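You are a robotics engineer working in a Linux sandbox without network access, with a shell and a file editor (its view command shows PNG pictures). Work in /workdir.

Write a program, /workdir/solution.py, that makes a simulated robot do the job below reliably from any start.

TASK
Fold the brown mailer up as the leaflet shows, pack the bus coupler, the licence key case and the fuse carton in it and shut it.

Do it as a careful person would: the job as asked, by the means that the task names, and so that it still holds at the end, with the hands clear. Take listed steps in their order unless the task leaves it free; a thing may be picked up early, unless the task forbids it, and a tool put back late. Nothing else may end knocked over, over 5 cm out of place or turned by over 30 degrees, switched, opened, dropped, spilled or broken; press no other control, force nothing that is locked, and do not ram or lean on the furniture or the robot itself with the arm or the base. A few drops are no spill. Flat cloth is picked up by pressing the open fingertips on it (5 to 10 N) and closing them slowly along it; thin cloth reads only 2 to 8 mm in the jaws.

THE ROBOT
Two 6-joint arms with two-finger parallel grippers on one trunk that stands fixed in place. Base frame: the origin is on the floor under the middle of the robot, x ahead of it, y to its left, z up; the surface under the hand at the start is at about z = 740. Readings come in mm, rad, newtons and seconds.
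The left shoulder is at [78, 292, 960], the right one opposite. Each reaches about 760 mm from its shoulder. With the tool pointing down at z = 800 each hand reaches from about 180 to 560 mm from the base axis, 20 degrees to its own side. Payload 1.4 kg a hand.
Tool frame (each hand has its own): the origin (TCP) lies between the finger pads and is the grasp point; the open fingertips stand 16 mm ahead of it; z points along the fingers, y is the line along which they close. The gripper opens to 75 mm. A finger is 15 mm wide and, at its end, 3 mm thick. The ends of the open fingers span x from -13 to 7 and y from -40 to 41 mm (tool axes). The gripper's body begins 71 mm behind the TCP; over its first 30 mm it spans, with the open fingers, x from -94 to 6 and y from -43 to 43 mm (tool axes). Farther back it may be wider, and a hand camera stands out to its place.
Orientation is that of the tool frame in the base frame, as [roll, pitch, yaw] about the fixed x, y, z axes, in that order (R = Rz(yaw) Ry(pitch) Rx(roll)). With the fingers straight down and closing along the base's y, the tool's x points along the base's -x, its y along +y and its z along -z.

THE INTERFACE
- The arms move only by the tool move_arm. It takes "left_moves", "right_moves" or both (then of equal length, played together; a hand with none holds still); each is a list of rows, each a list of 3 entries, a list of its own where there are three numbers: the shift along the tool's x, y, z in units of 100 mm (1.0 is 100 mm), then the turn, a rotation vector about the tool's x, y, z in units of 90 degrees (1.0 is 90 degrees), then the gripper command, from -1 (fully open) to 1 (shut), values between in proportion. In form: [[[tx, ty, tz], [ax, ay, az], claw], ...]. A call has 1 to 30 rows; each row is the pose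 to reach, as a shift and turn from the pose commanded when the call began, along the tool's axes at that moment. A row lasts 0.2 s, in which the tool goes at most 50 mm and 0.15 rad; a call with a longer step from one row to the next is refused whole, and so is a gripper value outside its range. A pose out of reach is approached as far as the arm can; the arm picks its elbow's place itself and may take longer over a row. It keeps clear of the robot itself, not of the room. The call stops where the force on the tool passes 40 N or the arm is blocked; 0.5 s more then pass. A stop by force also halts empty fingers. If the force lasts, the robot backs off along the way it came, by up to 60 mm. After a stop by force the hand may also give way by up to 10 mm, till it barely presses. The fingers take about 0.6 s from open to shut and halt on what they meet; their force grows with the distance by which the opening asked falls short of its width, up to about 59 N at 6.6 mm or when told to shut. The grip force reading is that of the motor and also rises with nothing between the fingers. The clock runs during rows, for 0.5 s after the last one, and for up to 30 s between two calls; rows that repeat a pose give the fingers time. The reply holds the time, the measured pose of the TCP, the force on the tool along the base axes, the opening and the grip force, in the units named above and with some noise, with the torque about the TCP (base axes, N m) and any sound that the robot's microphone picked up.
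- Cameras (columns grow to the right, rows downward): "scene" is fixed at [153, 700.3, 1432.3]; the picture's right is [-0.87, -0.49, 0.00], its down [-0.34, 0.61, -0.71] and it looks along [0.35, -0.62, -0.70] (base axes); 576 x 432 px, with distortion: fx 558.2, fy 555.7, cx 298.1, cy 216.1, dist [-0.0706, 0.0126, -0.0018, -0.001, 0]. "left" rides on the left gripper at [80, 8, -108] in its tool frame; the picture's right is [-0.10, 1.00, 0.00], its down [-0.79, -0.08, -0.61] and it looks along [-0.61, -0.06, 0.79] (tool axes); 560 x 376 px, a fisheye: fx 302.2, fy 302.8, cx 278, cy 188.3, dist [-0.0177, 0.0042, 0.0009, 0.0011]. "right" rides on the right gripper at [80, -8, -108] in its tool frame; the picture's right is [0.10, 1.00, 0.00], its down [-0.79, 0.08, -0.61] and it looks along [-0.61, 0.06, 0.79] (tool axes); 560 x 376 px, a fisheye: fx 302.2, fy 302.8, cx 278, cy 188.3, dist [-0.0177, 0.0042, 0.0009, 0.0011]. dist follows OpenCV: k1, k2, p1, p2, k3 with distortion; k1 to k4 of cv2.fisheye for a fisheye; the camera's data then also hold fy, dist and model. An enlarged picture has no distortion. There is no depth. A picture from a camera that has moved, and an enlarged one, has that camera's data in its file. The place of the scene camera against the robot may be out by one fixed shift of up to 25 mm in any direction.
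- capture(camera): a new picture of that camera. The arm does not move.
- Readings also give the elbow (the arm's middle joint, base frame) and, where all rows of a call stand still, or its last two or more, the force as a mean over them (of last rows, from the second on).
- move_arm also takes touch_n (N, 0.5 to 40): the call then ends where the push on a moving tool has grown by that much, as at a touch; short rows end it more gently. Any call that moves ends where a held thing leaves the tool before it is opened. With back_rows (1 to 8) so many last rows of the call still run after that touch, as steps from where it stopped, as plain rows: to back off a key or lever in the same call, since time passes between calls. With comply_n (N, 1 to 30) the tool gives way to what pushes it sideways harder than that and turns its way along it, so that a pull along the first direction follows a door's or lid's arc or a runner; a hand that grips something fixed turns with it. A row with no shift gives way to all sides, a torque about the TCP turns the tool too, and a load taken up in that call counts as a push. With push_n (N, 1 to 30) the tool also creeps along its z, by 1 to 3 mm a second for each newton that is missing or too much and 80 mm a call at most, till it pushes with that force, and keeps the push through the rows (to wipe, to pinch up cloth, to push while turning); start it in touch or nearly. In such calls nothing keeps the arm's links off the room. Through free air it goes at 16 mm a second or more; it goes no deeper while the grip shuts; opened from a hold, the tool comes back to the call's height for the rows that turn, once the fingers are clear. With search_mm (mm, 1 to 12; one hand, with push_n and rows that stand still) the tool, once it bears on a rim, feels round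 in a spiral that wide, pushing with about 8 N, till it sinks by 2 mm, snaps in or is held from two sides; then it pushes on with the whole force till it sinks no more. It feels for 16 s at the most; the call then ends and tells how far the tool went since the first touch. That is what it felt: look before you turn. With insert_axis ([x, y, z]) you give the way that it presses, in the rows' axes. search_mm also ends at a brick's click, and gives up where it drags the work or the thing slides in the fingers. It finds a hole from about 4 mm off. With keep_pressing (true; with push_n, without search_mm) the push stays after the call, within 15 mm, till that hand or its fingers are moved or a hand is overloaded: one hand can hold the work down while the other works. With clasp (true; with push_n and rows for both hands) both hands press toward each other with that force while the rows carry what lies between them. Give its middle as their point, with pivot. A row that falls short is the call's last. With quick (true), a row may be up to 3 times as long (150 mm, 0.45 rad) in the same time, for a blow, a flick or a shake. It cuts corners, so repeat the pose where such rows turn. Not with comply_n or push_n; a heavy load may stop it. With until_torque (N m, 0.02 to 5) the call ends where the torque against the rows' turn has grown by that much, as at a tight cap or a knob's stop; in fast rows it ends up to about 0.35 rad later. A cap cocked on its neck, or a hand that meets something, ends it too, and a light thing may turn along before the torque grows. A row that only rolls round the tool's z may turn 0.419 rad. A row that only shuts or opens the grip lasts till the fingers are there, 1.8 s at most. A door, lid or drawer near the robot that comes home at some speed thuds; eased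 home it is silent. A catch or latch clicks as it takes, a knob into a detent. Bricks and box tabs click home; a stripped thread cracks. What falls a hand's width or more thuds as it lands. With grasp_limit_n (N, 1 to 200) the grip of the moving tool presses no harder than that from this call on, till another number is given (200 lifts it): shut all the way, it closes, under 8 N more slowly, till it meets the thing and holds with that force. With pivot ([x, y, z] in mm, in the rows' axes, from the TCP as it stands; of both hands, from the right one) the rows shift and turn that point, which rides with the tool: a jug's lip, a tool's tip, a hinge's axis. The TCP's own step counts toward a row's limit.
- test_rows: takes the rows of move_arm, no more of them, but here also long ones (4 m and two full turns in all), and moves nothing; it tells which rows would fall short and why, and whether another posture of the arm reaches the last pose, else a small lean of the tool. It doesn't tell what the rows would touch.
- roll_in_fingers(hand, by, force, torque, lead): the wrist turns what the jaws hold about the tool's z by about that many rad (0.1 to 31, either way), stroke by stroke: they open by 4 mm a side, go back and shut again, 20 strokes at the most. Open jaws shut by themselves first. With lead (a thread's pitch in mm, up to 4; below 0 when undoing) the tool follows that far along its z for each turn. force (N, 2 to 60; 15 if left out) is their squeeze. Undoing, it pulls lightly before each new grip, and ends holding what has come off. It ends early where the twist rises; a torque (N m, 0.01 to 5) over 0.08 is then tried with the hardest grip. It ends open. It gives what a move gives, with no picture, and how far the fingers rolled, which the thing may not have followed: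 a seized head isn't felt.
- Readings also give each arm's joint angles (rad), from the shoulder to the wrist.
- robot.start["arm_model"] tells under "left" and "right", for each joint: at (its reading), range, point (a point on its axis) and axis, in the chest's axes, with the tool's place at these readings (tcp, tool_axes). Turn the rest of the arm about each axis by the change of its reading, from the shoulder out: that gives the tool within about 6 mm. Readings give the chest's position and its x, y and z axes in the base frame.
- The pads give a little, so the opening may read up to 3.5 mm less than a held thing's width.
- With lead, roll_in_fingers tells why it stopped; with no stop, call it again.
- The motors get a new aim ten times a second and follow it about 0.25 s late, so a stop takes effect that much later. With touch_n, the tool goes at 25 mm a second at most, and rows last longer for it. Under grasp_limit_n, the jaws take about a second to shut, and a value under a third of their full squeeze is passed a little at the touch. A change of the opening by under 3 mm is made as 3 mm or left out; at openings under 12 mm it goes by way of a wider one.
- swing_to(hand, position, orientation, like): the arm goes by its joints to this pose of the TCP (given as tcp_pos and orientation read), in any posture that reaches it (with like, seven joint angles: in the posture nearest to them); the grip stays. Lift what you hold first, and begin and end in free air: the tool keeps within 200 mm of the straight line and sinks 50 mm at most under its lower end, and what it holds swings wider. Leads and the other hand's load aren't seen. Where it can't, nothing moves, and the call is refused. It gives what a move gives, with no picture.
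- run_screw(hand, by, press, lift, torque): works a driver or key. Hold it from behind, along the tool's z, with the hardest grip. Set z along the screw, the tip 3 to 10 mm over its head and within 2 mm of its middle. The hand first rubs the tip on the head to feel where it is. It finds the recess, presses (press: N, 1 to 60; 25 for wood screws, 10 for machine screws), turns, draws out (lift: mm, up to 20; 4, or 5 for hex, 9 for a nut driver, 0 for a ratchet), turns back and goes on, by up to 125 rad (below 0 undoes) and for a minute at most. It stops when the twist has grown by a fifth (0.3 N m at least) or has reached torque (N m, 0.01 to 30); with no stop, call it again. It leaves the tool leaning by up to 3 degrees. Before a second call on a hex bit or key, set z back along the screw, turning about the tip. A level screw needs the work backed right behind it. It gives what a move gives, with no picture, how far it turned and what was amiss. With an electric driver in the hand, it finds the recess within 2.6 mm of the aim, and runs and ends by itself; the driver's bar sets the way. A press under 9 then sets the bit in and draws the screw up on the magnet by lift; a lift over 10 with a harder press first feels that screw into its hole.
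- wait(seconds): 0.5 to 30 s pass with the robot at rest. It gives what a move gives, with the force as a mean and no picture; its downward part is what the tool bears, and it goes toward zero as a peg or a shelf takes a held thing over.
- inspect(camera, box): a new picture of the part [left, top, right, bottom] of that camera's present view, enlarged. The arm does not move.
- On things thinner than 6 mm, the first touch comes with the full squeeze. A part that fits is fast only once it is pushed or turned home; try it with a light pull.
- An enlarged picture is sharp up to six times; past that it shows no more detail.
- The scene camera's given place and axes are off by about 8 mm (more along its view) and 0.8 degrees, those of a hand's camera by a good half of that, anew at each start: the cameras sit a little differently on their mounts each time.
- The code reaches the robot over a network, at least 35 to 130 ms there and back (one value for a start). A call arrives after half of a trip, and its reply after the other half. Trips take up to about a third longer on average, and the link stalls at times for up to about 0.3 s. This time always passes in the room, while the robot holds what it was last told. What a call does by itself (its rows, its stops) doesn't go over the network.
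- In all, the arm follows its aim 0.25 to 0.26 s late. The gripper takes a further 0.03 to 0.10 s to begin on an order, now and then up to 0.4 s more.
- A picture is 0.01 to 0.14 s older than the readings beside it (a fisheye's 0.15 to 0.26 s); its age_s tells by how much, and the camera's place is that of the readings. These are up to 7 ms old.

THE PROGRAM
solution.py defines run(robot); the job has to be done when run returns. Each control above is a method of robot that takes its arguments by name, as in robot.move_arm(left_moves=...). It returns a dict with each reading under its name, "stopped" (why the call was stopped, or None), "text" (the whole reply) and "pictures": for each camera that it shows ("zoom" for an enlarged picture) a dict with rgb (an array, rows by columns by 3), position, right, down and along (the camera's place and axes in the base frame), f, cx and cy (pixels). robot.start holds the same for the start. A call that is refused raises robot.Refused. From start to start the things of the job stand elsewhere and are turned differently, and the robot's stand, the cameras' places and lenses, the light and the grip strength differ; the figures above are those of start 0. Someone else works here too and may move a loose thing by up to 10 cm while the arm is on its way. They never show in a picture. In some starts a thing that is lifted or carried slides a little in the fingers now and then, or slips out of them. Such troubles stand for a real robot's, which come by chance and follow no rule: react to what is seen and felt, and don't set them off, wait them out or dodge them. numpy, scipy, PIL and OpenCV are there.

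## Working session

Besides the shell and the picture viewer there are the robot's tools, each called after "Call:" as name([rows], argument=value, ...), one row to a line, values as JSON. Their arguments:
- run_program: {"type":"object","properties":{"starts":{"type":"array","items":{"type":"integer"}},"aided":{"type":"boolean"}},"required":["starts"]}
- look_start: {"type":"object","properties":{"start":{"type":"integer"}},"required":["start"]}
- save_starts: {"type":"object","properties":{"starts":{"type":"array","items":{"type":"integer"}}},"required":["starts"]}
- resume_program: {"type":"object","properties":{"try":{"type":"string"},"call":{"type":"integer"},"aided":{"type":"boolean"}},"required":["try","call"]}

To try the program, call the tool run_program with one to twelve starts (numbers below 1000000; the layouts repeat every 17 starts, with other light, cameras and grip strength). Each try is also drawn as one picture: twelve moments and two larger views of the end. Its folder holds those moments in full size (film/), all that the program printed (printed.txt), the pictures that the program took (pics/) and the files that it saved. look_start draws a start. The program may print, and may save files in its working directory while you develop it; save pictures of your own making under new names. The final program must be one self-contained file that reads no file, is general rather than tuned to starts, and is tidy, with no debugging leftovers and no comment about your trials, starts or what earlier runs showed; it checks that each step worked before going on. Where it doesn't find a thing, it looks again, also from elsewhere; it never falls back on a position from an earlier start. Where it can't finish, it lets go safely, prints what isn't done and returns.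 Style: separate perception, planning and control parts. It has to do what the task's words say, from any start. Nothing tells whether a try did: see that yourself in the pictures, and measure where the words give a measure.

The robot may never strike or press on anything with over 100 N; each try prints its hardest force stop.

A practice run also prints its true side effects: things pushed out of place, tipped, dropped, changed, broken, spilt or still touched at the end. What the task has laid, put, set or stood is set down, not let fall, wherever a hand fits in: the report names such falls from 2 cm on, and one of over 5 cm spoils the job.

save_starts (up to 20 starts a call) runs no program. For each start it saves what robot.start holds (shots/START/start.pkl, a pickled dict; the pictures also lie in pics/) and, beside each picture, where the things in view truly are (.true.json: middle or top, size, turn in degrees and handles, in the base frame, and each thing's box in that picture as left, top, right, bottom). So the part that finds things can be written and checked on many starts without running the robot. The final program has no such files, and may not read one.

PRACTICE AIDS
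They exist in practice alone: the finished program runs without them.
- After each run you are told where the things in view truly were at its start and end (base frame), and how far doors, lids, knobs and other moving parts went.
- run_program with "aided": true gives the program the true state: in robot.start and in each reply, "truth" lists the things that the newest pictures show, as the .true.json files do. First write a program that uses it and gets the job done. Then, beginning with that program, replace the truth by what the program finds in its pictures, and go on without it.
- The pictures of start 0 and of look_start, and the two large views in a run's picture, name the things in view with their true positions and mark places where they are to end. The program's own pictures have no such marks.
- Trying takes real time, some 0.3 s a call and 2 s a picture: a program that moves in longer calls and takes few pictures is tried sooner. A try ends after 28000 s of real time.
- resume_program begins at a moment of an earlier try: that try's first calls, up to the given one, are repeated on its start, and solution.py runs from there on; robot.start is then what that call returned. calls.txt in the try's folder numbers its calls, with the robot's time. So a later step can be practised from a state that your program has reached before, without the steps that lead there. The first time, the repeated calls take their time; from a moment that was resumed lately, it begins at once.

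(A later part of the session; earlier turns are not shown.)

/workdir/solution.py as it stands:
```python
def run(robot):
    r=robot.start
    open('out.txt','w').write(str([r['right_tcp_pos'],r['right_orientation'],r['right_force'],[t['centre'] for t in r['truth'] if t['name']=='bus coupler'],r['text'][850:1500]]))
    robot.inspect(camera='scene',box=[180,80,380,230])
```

```bash
cd /workdir && ls dev src bak && cat dev/final.sh
```

```text
bak:
solution_087.py
src_075
src_079
src_081
src_084
src_086
src_087

dev:
blank.py
box0.py
build.py
cal1.py
cal2.py
cal3.py
clear.py
col1.py
dry.py
drys.py
e1.py
e10.py
e11.py
e12.py
e2.py
e3.py
e4.py
e5.py
e6.py
e7.py
e8.py
e9.py
ed.py
final.sh
hook.py
kin.py
kin_test.py
lay.py
lg.py
lib.py
lib0.py
maps.py
mk.sh
mont.py
o.sh
ortho.py
res.py
resume.py
s1.py
s2.py
s3.py
s4.py
s5.py
sag.py
sag2.py
t1.py
t10.py
t11.py
t12.py
t13.py
t14.py
t15.py
t16.py
t16b.py
t17.py
t18.py
t19.py
t2.py
t20.py
t21.py
t22.py
t3.py
t4.py
t5.py
t6.py
t7.py
t8.py
t9.py
t_cal.py
t_k.py
t_reach.py
vis0.py

src:
a_base.py
b_arm.py
c_mailer.py
d_vision.py
e_plan.py
f_control.py
g_job.py
h_main.py
#!/bin/bash
cd /workdir; python3 - <<'P'
import glob
parts=[open(f).read().strip('\n') for f in sorted(glob.glob('/workdir/src/[a-h]_*.py'))]
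s='\n\n\n'.join(parts)+'\n'
compile(s,'s','exec'); open('/workdir/solution.py','w').write(s)
print(len(s.split('\n')),'lines;',sum(len(l)>120 for l in s.split('\n')),'long')
P
```

```bash
cd /workdir && cat src/g_job.py src/h_main.py
```

```text
# ======================================================================================
# The job
# ======================================================================================

class Job:
    def __init__(self, robot):
        self.arms = Arms(robot)
        self.box = self.room = self.route = self.holder = self.load = None
        self.angles, self.lid_height = dict.fromkeys(PANELS, 0.0), np.inf
        self.things = {}
        self.groups, self.frames, self.touches = [], [], []

    @contextmanager
    def guarded(self, work):
        """Where a move is stopped, the hands let go and the job goes on after the block."""
        try:
            yield
        except Stopped as stop:
            print(f"Letting go while {work}: {stop}")
            self.let_go()

    # ---- looking ---------------------------------------------------------------------

    def go_home(self, *hands):
        self.arms.swing(**{hand: home_pose(hand) for hand in hands or HANDS})

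    def look_from(self, hand, pose):
        self.arms.swing(rest=2, **{hand: pose})
        return self.arms.look(hand)

    def find_blank(self):
        self.go_home()
        self.arms.swing(rest=2, **{hand: survey_poses(hand)[0] for hand in HANDS})
        views = [self.arms.look(hand) for hand in HANDS]
        guess = search_blank(views)
        for view in views:
            sighting = sight_blank(view, guess)
            if sighting:
                self.box = blank_frame(view, sighting)
        if self.box is None:
            raise Failure("the flat mailer was not found")
        self.go_home()

    def learn_arms(self):
        for _ in range(3):
            with self.guarded("measuring the blank"):
                if self.measure_arms():
                    return
            self.arms.adopt({hand: ArmModel(hand) for hand in HANDS})
        raise Failure("the blank could not be measured")

    def measure_arms(self):
        """Views of the blank and a touch on it tell how the arms truly lie; tells whether the blank lay still."""
        self.find_blank()
        self.groups, self.frames, self.touches, sightings = [], [], [], []
        for hand in HANDS:
            sightings += [sight_blank(self.look_from(hand, pose), self.box)
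                          for pose in calibration_poses(hand, self.box) if self.arms.models[hand].reaches(pose)]
            self.go_home(hand)
        if any(sum(seen.hand == hand for seen in sightings if seen) < 4 for hand in HANDS):
            return False
        self.note_sightings(sightings, self.box)
        self.feel_blank()
        self.look_at_blank(self.box)
        before, after = self.frames
        return before.near(after, 8, 3) and all_agree(self.groups[0], self.arms.models, before)

    def note_sightings(self, group, frame):
        self.groups.append([sighting for sighting in group if sighting])
        models, self.frames = calibrate(self.groups, [*self.frames, frame], self.touches)
        self.arms.adopt(models)
        self.box = self.frames[-1]

    def feel_blank(self):
        """Both hands come down on the blank, which tells the true height of the fingertips."""
        grip = Frame(self.box.x, self.box.y, np.clip(wrap(self.box.yaw, 90), -30, 30))
        self.arms.swing(**drag_poses(grip, 90))
        self.arms.move(**drag_poses(grip, 20))
        for height in (2, -3, -8, -13):
            self.arms.move(step=8, **{hand: pressing(pose, 4) for hand, pose in drag_poses(grip, height).items()})
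            if all(self.arms.push(hand)[2] < -3.5 for hand in HANDS):
                break
        self.touches = [(hand, self.arms.read_tip(hand), TABLE_Z + CARD) for hand in HANDS]
        self.lift_off(*HANDS)
        self.go_home()

    def look_at_blank(self, guess):
        group = []
        for hand in HANDS:
            view = self.look_from(hand, overview_pose(hand, guess))
            group.append(sight_blank(view, guess) or sight_blank(view, search_blank([view])))
            self.go_home(hand)
            if group[-1]:
                guess = blank_frame(view, group[-1])
        self.note_sightings(group, guess)

    def survey(self, *hands):
        views = []
        for poses in zip(*map(survey_poses, hands)):
            self.arms.swing(rest=2, **dict(zip(hands, poses)))
            views += [self.arms.look(hand) for hand in hands]
        self.go_home(*hands)
        return views

    def find_things(self, *names):
        views = self.survey(*HANDS)
        for name in names:
            self.things[name] = find_thing(name, views, TableMap(3.0))
            if self.things[name] is None:
                raise Failure(f"the {name} was not found")
        return views

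    def look_round(self):
        self.room = Room(self.find_things(*THINGS), self.box, self.things)
        self.route = plan_route(self.room, self.box)

    def approach(self, name, hand, hover):
        """Brings a hand over a thing and looks again; tells whether the thing lies about where it was expected."""
        expected = self.things[name]
        place = find_thing(name, [self.look_from(hand, hover)], TableMap.around(expected))
        if place is None:
            self.go_home(hand)
            self.find_things(name)
            return False
        self.things[name] = place
        return np.linalg.norm(place.origin - expected.origin) < 25 and abs(wrap(place.yaw - expected.yaw, 180)) < 15

    def make_sure_of(self, name, hand):
        """A look from close by, whether a thing still lies where it was seen."""
        if bare_share(name, self.arms.look(hand), self.things[name]) > 0.18:
            raise Stopped(f"the {name} no longer lies where it was seen")

    def observe(self, hand, creases=()):
        """Looks where the mailer stands and how far some creases, which were just worked on, are folded."""
        guesses = [{**self.angles, **{name: rest_of(name).usual for name in creases}}, self.angles]
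        if "lid" in creases:
            guesses.append(SHUT)
        for _ in range(3):
            views = [self.look_from(hand, pose) for pose in mailer_poses(hand, self.box)]
            self.go_home(hand)
            box, angles, share = read_mailer(views, self.box, guesses, {"back", "front", "lid", *creases})
            if share > 0.68:
                self.box, self.angles = box, angles
                return views
            self.box = search_mailer(views, self.box, guesses[0])
        raise Failure("the mailer was not seen where and as it should be")

    def is_folded(self, crease):
        return self.angles[crease] >= rest_of(crease).least

    # ---- making room -----------------------------------------------------------------

    def mailer_points(self):
        return np.vstack(placed_plates(self.box, self.angles))

    def places_for(self, name, keep_clear):
        place = self.things[name]
        others = [thing_rim(*thing) for thing in self.things.items() if thing[0] != name]
        in_the_way = np.vstack([self.mailer_points(), *others])
        return parking_places(self.room, nearer_hand(place), place, in_the_way, keep_clear)

    def tow(self, name, goal):
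        hand = nearer_hand(self.things[name])
        if self.approach(name, hand, over_thing(hand, self.things[name])):
            with self.guarded(f"towing the {name}"):
                self.draw_thing(name, hand, goal)
            self.approach(name, hand, over_thing(hand, self.things[name]))
        self.go_home(hand)

    def draw_thing(self, name, hand, goal):
        """The fingertips press on a thing and draw it over the table."""
        arms, start, up = self.arms, self.things[name], THING_HEIGHT - 5
        pull = (goal.origin - start.origin) / max(np.linalg.norm(goal.origin - start.origin), 1)
        arms.move(**{hand: tow_pose(hand, start, 45)})
        self.make_sure_of(name, hand)
        arms.move(step=8, **{hand: [tow_pose(hand, start, THING_HEIGHT), tow_pose(hand, start, up, 3.5)]})
        if arms.tip(hand).p[2] < TABLE_Z + up + 1:
            raise Stopped("the fingertips came down beside it")
        arms.move(step=10, **{hand: [tow_pose(hand, place, up, 3.5, pull) for place in way(start, goal, count=5)]})
        self.things[name] = goal
        self.lift_off(hand)

    def clear_way(self):
        swept = swept_points(self.box, self.route).reshape(-1, 3)
        for name in THINGS:
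            for margin in (25, 18, 12, 6):
                if distances(thing_rim(name, self.things[name]), swept).min() > margin:
                    break
                self.tow(name, self.places_for(name, swept)[0])

    # ---- sliding the blank -----------------------------------------------------------

    def slide_blank(self, goal):
        for _ in range(8):
            if self.box.near(goal, 20, 7):
                return
            turn, shift = wrap(goal.yaw - self.box.yaw), (goal.origin - self.box.origin)[:2]
            share = 1 / np.ceil(max(abs(turn) / 56, np.linalg.norm(shift) / 130))
            with self.guarded("sliding the blank"):
                self.drag(share * turn, share * shift)
            self.look_at_blank(self.box)
            if not self.groups[-1]:
                self.observe("right")
        raise Failure("the blank could not be turned")

    def drag(self, turn, shift):
        arms, box = self.arms, self.box
        stroke = 1.38 * turn + 5 * np.sign(turn)
        start, end = Frame(box.x, box.y, -stroke / 2), Frame(box.x + shift[0], box.y + shift[1], stroke / 2)
        arms.swing(**drag_poses(start, 90))
        arms.move(step=15, **{hand: [raised(pose, 10), pressing(pose, 4)]
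                              for hand, pose in drag_poses(start, CARD).items()})
        arms.move(step=9, **drag_stroke(start, end))
        self.box = Frame(end.x, end.y, box.yaw + turn)
        self.lift_off(*HANDS)
        self.go_home()

    # ---- holding and lifting ---------------------------------------------------------

    def press(self, hand, pose, down=12):
        self.arms.swing(**{hand: backed_off(raised(pose, 40), 130)})
        self.arms.move(**{hand: [backed_off(raised(pose, 12), 30), raised(pose, 12)]})
        self.arms.move(step=10, **{hand: [pose, pressing(pose, down)]})

    def lift_off(self, *hands):
        tips = {hand: self.arms.tip(hand) for hand in hands}
        self.arms.move(step=15, **{hand: [tip, raised(tip, 10)] for hand, tip in tips.items()})
        self.arms.move(**{hand: [backed_off(raised(tip, 10), 30), backed_off(raised(tip, 40), 100)]
                          for hand, tip in tips.items()})

    def let_go(self):
        """Sets down what is carried, opens both hands a little and draws them back."""
        load, self.holder, self.load = self.load, None, None
        if load and self.arms.opening(load.hand) > 30:
            with suppress(Stopped):
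                self.put_back(load)
        for hand in HANDS:
            tip = self.arms.tip(hand)
            tip = tip._replace(gap=MAX_GAP if tip.p[2] > TABLE_Z + WALL + 15 else min(tip.gap + 20, MAX_GAP))
            with suppress(Stopped):
                self.arms.move(step=10, rest=3, squeeze=200, **{hand: tip})
            with suppress(Stopped):
                self.arms.move(step=20, **{hand: [backed_off(tip, 45), raised(backed_off(tip, 70), 60)]})
            with suppress(Stopped):
                self.go_home(hand)

    def catch_edge(self, flap):
        """Presses one corner of the fingertips against the edge of a flat flap.

        Returns a function that gives the pose which holds that edge at an angle.
        """
        arms, hand = self.arms, flap.hand

        def beside(out, up, inward=0.0, upward=0.0):
            return flap.cornered(flap.at(flap.length + out, up, 3, inward, upward), *LIFTING_CORNER)

        arms.swing(**{hand: flap.at(flap.length + 14, 100, 5)})
        arms.move(**{hand: beside(12, 12)})
        arms.move(step=8, **{hand: beside(12, -1, upward=-5)})
        table = flap.locate(arms.tip(hand))[1]
        arms.move(step=6, **{hand: [beside(12, table), beside(2, table, flap.preload),
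                                    beside(2, table, flap.preload, -6)]})
        edge = flap.locate(arms.tip(hand))[0]

        def holding(angle, load, axes=LIFTING_CORNER):
            return raised(flap.cornered(flap.around(edge, angle, 0, 1.5, load, flap.preload), *axes), table)

        return holding

    def scoop(self, flap, height, load):
        """Drags the edge of a long flap up by friction and rolls the fingertips under it.

        The far corner of the fingertips lifts; tilting then brings their near corner below the card.
        """
        holding = self.catch_edge(flap)
        lift = [(0, 3, 10, -10), (0.07, 3, 10, -10), (0.2, 3, 10, -10), (0.33, 3, 10, -10), (0.5, 3, -26, -10),
                (0.65, 28, -26, -5), (0.85, 52, -24, 0), (1, 70, -22, 0)]
        path = [holding(np.degrees(np.arcsin(share * height / flap.length)), load, axes) for share, *axes in lift]
        self.arms.move(step=12, turn=6, **{flap.hand: path})

    def crease(self, flap, leans, start, top=170, radius=52):
        """With the fingertips behind a flap, folds it over, waits for it to set and lets it back gently."""
        def on_flap(angle, share=1.0):
            return flap.around(radius, angle, np.interp(angle, *leans), 4,
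                               share * crease_moment(flap.width, angle) / radius)

        self.arms.move(step=12, **{flap.hand: [on_flap(a) for a in range(start, top + 1, 5)]})
        self.arms.wait(8)
        self.arms.move(step=10, **{flap.hand: [on_flap(a, np.interp(a, (0.47 * top, 0.85 * top), (0, 1)))
                                               for a in np.linspace(top, 0.38 * top, top // 12)]})

    # ---- the leaflet's steps ---------------------------------------------------------

    def raise_back(self, attempt):
        if self.angles["back"] < 10:
            self.slide_blank(self.route.sideways)
        arms, work = self.arms, self.box.turned(-90)
        along, preload = SCOOPS[attempt % len(SCOOPS)]
        chain = Flap("left", work, BASE_X, TUCK_END - BASE_X, 2 * EAR_Y, max(along, 365 - work.x), preload)
        self.press("right", work.pose(0, -28, CARD, tool_axes(0, -50)), 16)
        self.scoop(chain, 60, 0.3)
        arms.move(step=10, left=[chain.around(radius, a, lean, 4, crease_moment(chain.width, a) / radius)
                                 for radius, a, lean in LID_LIFT])
        self.crease(chain, ((55, 100), (70, 45)), 55)
        arms.move(left=[chain.at(70, 45, 60), chain.at(200, 110, 30)])
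        self.go_home("left")
        self.lift_off("right")
        self.go_home("right")

    def raise_front(self):
        """The front wall is too short to be dragged up; tipping the blank by its lid lets the fingertips under it."""
        arms, work = self.arms, self.box.turned(-90)
        along = -20 if work.x > 372 else 22
        wall = Flap("right", work, BASE_X, WALL, 2 * EAR_Y, along)
        before_lid, hold = work.pose(-20, 10, 185, tool_axes(-25)), work.pose(along - 5, 24, CARD, tool_axes(-10))
< truncated lines 317-433 >
...:
            if self.angles["back"] > 81:
                return
            path = [behind_back(hand, self.box, a) for a in (52, 75, 86, top, 88, 82, 72, 52)]
            behind, aside = shifted(path[0], 42 * self.box.R[:, 0]), 85 * SIDE[hand] * self.box.R[:, 1]
            self.arms.swing(**{hand: raised(shifted(behind, aside), 30)})
            self.arms.move(**{hand: [shifted(behind, aside), behind]})
            self.arms.move(step=8, **{hand: path})
            self.arms.move(**{hand: [shifted(path[0], aside), raised(shifted(path[0], aside), 120)]})
            self.observe(hand, ["back"])

    def raise_side(self, hand):
        """The other hand, which holds the front wall, tilts the mailer so that the fingertips get under the flap."""
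        arms, holder = self.arms, OTHER[hand]
        flap = Flap(hand, self.box, BASE_Y, FLAP_END - BASE_Y, 2 * BASE_X, along=-25)
        hold = arms.aims[holder]
        level = hold._replace(force=np.zeros(3))
        arms.swing(**{hand: flap.at(flap.length + 40, 80, 55)})
        arms.move(step=8, turn=2, **{holder: [level, tilted(level, self.box, hand, 12)]})
        arms.move(**{hand: flap.at(flap.length + 20, 28, 55)})
        arms.move(step=15, **{hand: flap.at(flap.length - 24, 28, 55)})
        arms.move(step=8, turn=2, **{holder: [level, hold]})
        arms.move(step=10, **{hand: [flap.around(radius, a, np.interp(a, (15, 45), (55, 66)), 4, 0.9) for radius, a in
                                     ((122, 18), (120, 30), (115, 45), (112, 60), (112, 75), (112, 90))]})
        if np.linalg.norm(arms.tip(hand).p - arms.aims[hand].p) > 14:
            raise Stopped("the side flap has caught on something")

    def lock_side(self, hand):
        """While the jaws keep the tab over its slot, the palm presses the wall down till it clicks."""
        arms, box, hold = self.arms, self.box, self.arms.aims[OTHER[hand]]
        for down in (14, 17, 20, 22):
            self.pinch_side(hand)
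            try:
                arms.insist(hand, [wall_pinch(hand, box, 20, 0, 2), wall_pinch(hand, box, 14, 0, down)], step=5, rest=2)
                arms.insist(hand, wall_pinch(hand, box, 14, 13, down), rest=3)
            except Stopped:
                arms.move(step=10, **{OTHER[hand]: hold})
            arms.insist(hand, wall_pinch(hand, box, 28, 13), step=10)
            if "click" in arms.heard:
                break
        arms.move(rest=2, squeeze=200, **{hand: wall_pinch(hand, box, 28, 30)})
        arms.move(**{hand: backed_off(wall_pinch(hand, box, 40, 30), 110)})

    def pinch_side(self, hand):
        """A firm pinch brings the tab over its slot; then the jaws ease, if need be by taking a new grip."""
        arms, pinch = self.arms, wall_pinch(hand, self.box, 30, 0)
        arms.insist(hand, pinch, squeeze=200, rest=4)
        if arms.opening(hand) < 1.7 * CARD:
            raise Stopped("the side wall is not in the jaws")
        arms.insist(hand, pinch, squeeze=4, rest=2)
        if arms.grip_force(hand) > 15:
            arms.insist(hand, pinch._replace(gap=13.0), rest=2)
            arms.insist(hand, pinch, squeeze=7, rest=3)

    def bring_in_reach(self, name):
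        """Tows a thing that can't be gripped where it lies to where it can. Returns the grip."""
        for _ in range(4):
            model = self.arms.models[nearer_hand(self.things[name])]
            in_the_way = np.vstack([self.mailer_points(), self.room.standing])
            grip = choose_grip(model, self.things[name], in_the_way)
            if grip:
                return grip
            places = self.places_for(name, self.mailer_points())
            self.tow(name, next((place for place in places if all(
                choose_grip(model, place.turned(turn), in_the_way) for turn in (0, -15, 15))), places[0]))
        raise Failure(f"the {name} could not be brought within reach")

    def pick(self, name):
        for _ in range(4):
            hand, place, lean = self.bring_in_reach(name)
            if self.approach(name, hand, before_grip(place, lean)):
                seen = self.things[name]
                self.take(name, Grip(hand, Frame(seen.x, seen.y, place.yaw + wrap(seen.yaw - place.yaw, 180)), lean))
                return
            self.go_home(hand)
        raise Failure(f"the {name} could not be picked up")

    def take(self, name, grip):
        arms, width, (hand, place, lean) = self.arms, THINGS[name].width, grip
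        gap = min(width + 26, MAX_GAP)
        arms.move(**{hand: item_grip(place, lean, 55, gap)})
        self.make_sure_of(name, hand)
        arms.follow(hand, [item_grip(place, lean, up, gap) for up in (36, 22, 4)], 12)
        self.make_sure_of(name, hand)
        arms.move(squeeze=25, rest=6, **{hand: arms.aims[hand]._replace(gap=0.0)})
        if abs(arms.opening(hand) - width) > 6:
            raise Stopped("the jaws did not close on its sides")
        self.load = grip
        arms.move(step=20, **{hand: item_grip(place, lean, CARRY_HEIGHT, 0)})

    def put_in(self, name, floor):
        """A thing hangs a little toward the side that the hand leans to, so the jaws go past the middle."""
        arms, gap, (hand, _, lean) = self.arms, THINGS[name].width + 7, self.load

        def at(*place):
            return over_box(hand, self.box, lean, *place)

        arms.swing(**{hand: at(-10, 250, CARRY_HEIGHT)})
        arms.move(**{hand: [at(-10, -8, CARRY_HEIGHT), at(9, -8, 90)]})
        arms.move(step=15, **{hand: at(9, -8, floor + 17)})
        arms.move(step=5, **{hand: at(9, -8, floor + 7, 0, 3)})
        if arms.tip(hand).p[2] > arms.aims[hand].p[2] + 12:
            raise Stopped(f"the {name} came down on something")
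        self.load = None
        arms.move(rest=4, squeeze=200, **{hand: at(9, -8, floor + 8, gap)})
        arms.move(step=20, **{hand: [at(9, -8, 50, gap), at(-10, 0, CARRY_HEIGHT, gap)]})
        arms.move(**{hand: at(-15, 250, 130, gap)})

    def put_back(self, load):
        arms, (hand, place, lean) = self.arms, load
        tip = arms.tip(hand)._replace(gap=0.0)
        arms.move(step=15, **{hand: raised(tip, TABLE_Z + CARRY_HEIGHT + 20 - tip.p[2])})
        arms.move(**{hand: over_box(hand, self.box, lean, -15, 250, CARRY_HEIGHT + 10)})
        arms.swing(**{hand: item_grip(place, lean, CARRY_HEIGHT, 0)})
        arms.move(step=10, **{hand: [item_grip(place, lean, 14, 0), item_grip(place, lean, 4, 0, 2)]})

    def pack(self, name):
        floor = CARD + THING_HEIGHT * (len(THINGS) - len(self.things))
        for _ in range(6):
            hand = nearer_hand(self.things[name])
            with self.guarded(f"packing the {name}"):
                self.centre_mailer(OTHER[hand])
                self.pick(name)
                self.put_in(name, floor)
            if lies_inside(name, self.observe(hand), self.box, floor):
                del self.things[name]
                return
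            self.find_things(name)
        raise Failure(f"the {name} could not be put in")

    def fold_lid_flaps(self, hand):
        """Folds the wing on a hand's side, and the tuck flap, while the other hand holds the lid."""
        self.centre_mailer(OTHER[hand])
        self.clamp_lid(OTHER[hand])
        if not self.is_folded(f"{hand} wing"):
            self.fold_wing(hand)
        if not self.is_folded("tuck"):
            self.fold_tuck(hand)
        self.go_home(hand)
        self.leave_lid(OTHER[hand])
        self.go_home()

    def fold_last_wing(self, hand):
        self.hold_front(OTHER[hand])
        self.fold_wing(hand)
        self.go_home(hand)
        self.leave_front()

    def clamp_lid(self, hand):
        arms = self.arms
        arms.swing(**{hand: raised(lid_clamp(hand, self.box, 175, 50), 20)})
        arms.move(**{hand: lid_clamp(hand, self.box, 64, 50)})
        arms.move(squeeze=200, rest=4, **{hand: lid_clamp(hand, self.box, 64, 0)})

    def leave_lid(self, hand):
        self.arms.move(rest=3, **{hand: lid_clamp(hand, self.box, 64, 40)})
        self.arms.move(**{hand: lid_clamp(hand, self.box, 170, 40)})

    def fold_wing(self, hand):
        arms, box = self.arms, self.box
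        start = shifted(behind_wing(hand, box, 0), 16 * box.R[:, 0])
        outside = shifted(start, 55 * SIDE[hand] * box.R[:, 1])
        arms.swing(**{hand: raised(outside, 30)})
        arms.move(**{hand: [outside, start]})
        arms.move(step=10, **{hand: [behind_wing(hand, box, a) for a in (*range(0, 151, 10), 158)]})
        arms.wait(6)
        arms.move(step=8, **{hand: [behind_wing(hand, box, a, ramp(a, 90, 150)) for a in range(150, 59, -10)]})
        arms.move(**{hand: backed_off(behind_wing(hand, box, 60, 0), 70)})

    def fold_tuck(self, hand):
        """The soft wrists need to be told the force: it grows till the flap gives, and the other hand answers it."""
        arms, box, holder = self.arms, self.box, OTHER[hand]
        hold = arms.aims[holder]

        def push_to(angle, push, **options):
            pose = behind_tuck(hand, box, angle, push)
            arms.move(**options, **{hand: pose, holder: hold._replace(force=-pose.force * (1, 1, 0))})

        start = shifted(behind_tuck(hand, box, 0), 16 * box.R[:, 0])
        arms.swing(**{hand: shifted(start, 80 * SIDE[hand] * box.R[:, 1])})
        arms.move(**{hand: start})
        angle, push = 0.0, 1.5
        for _ in range(25):
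            push_to(min(angle + 14, 120), push, step=10)
            before, angle = angle, tuck_angle(box, arms.tip(hand))
            if angle > 114:
                break
            push = np.clip(push + (min(before + 12, 118) - angle) / 10, 0.5, 7)
        arms.wait(6)
        for angle, share in ((100, 0.7), (80, 0.3), (60, 0), (40, 0)):
            push_to(angle, share * push, step=8)
        arms.move(**{hand: shifted(behind_tuck(hand, box, 40), 110 * SIDE[hand] * box.R[:, 1])})

    def shut_lid(self, hand):
        """One hand pinches the tuck flap in and draws the lid down; the other takes it over and presses it home."""
        if self.angles["lid"] < 62:
            self.draw_lid(hand)
            self.touch_lid(OTHER[hand], 66)
            self.leave_corner(hand)
        else:
            self.touch_lid(OTHER[hand], self.angles["lid"])
        self.press_lid(OTHER[hand])

    def draw_lid(self, hand):
        path = closing_path(hand, self.box, max(self.angles["lid"], 0))
        self.arms.swing(**{hand: shifted(raised(path[0], 30), 60 * SIDE[hand] * self.box.R[:, 1])})
        self.arms.move(**{hand: raised(path[0], 15)})
        self.arms.follow(hand, path[1:], 15)

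    def touch_lid(self, hand, lid):
        self.arms.swing(**{hand: backed_off(on_lid(hand, self.box, lid, 20), 80)})
        self.arms.move(**{hand: on_lid(hand, self.box, lid, 15)})
        self.arms.move(step=5, **{hand: on_lid(hand, self.box, lid + 2, 0, 2.5)})

    def leave_corner(self, hand):
        released, aside = self.arms.tip(hand)._replace(gap=MAX_GAP), 60 * SIDE[hand] * self.box.R[:, 1]
        self.arms.move(step=3, **{hand: released})
        self.arms.move(**{hand: [backed_off(released, 25), shifted(backed_off(released, 70), aside)]})

    def press_lid(self, hand):
        arms, box = self.arms, self.box
        arms.move(step=5, **{hand: [on_lid(hand, box, a, 0, down) for a, down in ((78, 3), (88, 3), (92, 4), (94, 8))]})
        self.square_front(OTHER[hand])
        self.lid_height = arms.tip(hand).p[2] - TABLE_Z
        arms.move(step=3, **{hand: [on_lid(hand, box, 90), on_lid(hand, box, 90, 12)]})
        arms.move(**{hand: backed_off(on_lid(hand, box, 90, 40), 80)})
        self.go_home()

    def square_front(self, hand):
        """The tuck flap pushes the front wall outward as it goes in; the fingertips push it back."""
        before = front_grip(hand, self.box, 24, 30, 56, 0)
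        against = front_grip(hand, self.box, 6, 30, 56, 0)._replace(force=3 * self.box.R[:, 0])
        self.arms.swing(**{hand: front_grip(hand, self.box, 30, 130, 130, 0)})
        self.arms.move(**{hand: [raised(before, 40), before]})
        self.arms.move(step=6, rest=8, **{hand: against})
        self.arms.move(step=6, **{hand: before})
        self.arms.move(**{hand: [raised(before, 40), front_grip(hand, self.box, 30, 130, 130, 0)]})

    # ---- the whole -------------------------------------------------------------------

    def achieve(self, creases, eye, step, attempts=3, sound=""):
        """Does a step till the pictures of one hand show its creases folded, and till its sound was heard."""
        self.arms.heard = ""
        for attempt in range(attempts):
            with self.guarded(f"folding the {creases[0]}"):
                step(attempt)
            self.observe(eye, creases)
            unfolded = [name for name in creases if not self.is_folded(name)]
            if not unfolded and sound in self.arms.heard:
                return
        if unfolded:
            raise Failure(f"the {' and the '.join(unfolded)} would not fold")

    def make_room(self):
        self.learn_arms()
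        self.look_round()
        self.clear_way()
        self.slide_blank(self.route.via)

    def raise_ends(self):
        self.achieve(["back"], "right", self.raise_back, 8)
        self.achieve(["front"], "right", lambda _: self.raise_front())
        self.turn_ahead()

    def turn_in_ears(self):
        for hand in ("right", "left"):
            self.achieve([f"{hand} back ear", f"{hand} front ear"], hand, lambda _: self.fold_ears(hand))

    def roll_sides(self):
        for hand in ("left", "right"):
            creases = [f"{hand} outer", f"{hand} top", f"{hand} inner"]
            self.achieve(creases, hand, lambda _: self.fold_side(hand), 4, "click")

    def pack_things(self):
        for name in THINGS:
            self.pack(name)

    def fold_flaps(self):
        self.achieve(["right wing", "tuck"], "right", lambda _: self.fold_lid_flaps("right"))
        self.achieve(["left wing"], "left", lambda _: self.fold_last_wing("left"))

    def shut(self):
        for _ in range(2):
            self.achieve(["lid", "tuck"], "right", lambda _: self.shut_lid("right"))
            if self.lid_height < WALL + 4:
                return
        raise Failure("the lid does not go all the way down")


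STAGES = {
    "finding the blank and making room for it": Job.make_room,
    "raising the back and the front wall": Job.raise_ends,
    "turning the ears in": Job.turn_in_ears,
    "rolling the side walls over": Job.roll_sides,
    "packing the things": Job.pack_things,
    "folding the wings and the tuck flap": Job.fold_flaps,
    "shutting the lid": Job.shut,
}


def run(robot):
    job = Job(robot)
    for done, stage in enumerate(STAGES.values()):
        try:
            stage(job)
        except Failure as failure:
            job.let_go()
            print(f"Gave up: {failure}. Not done: {'; '.join(list(STAGES)[done:])}.")
            return
    print("The mailer is folded, packed and shut.")
```

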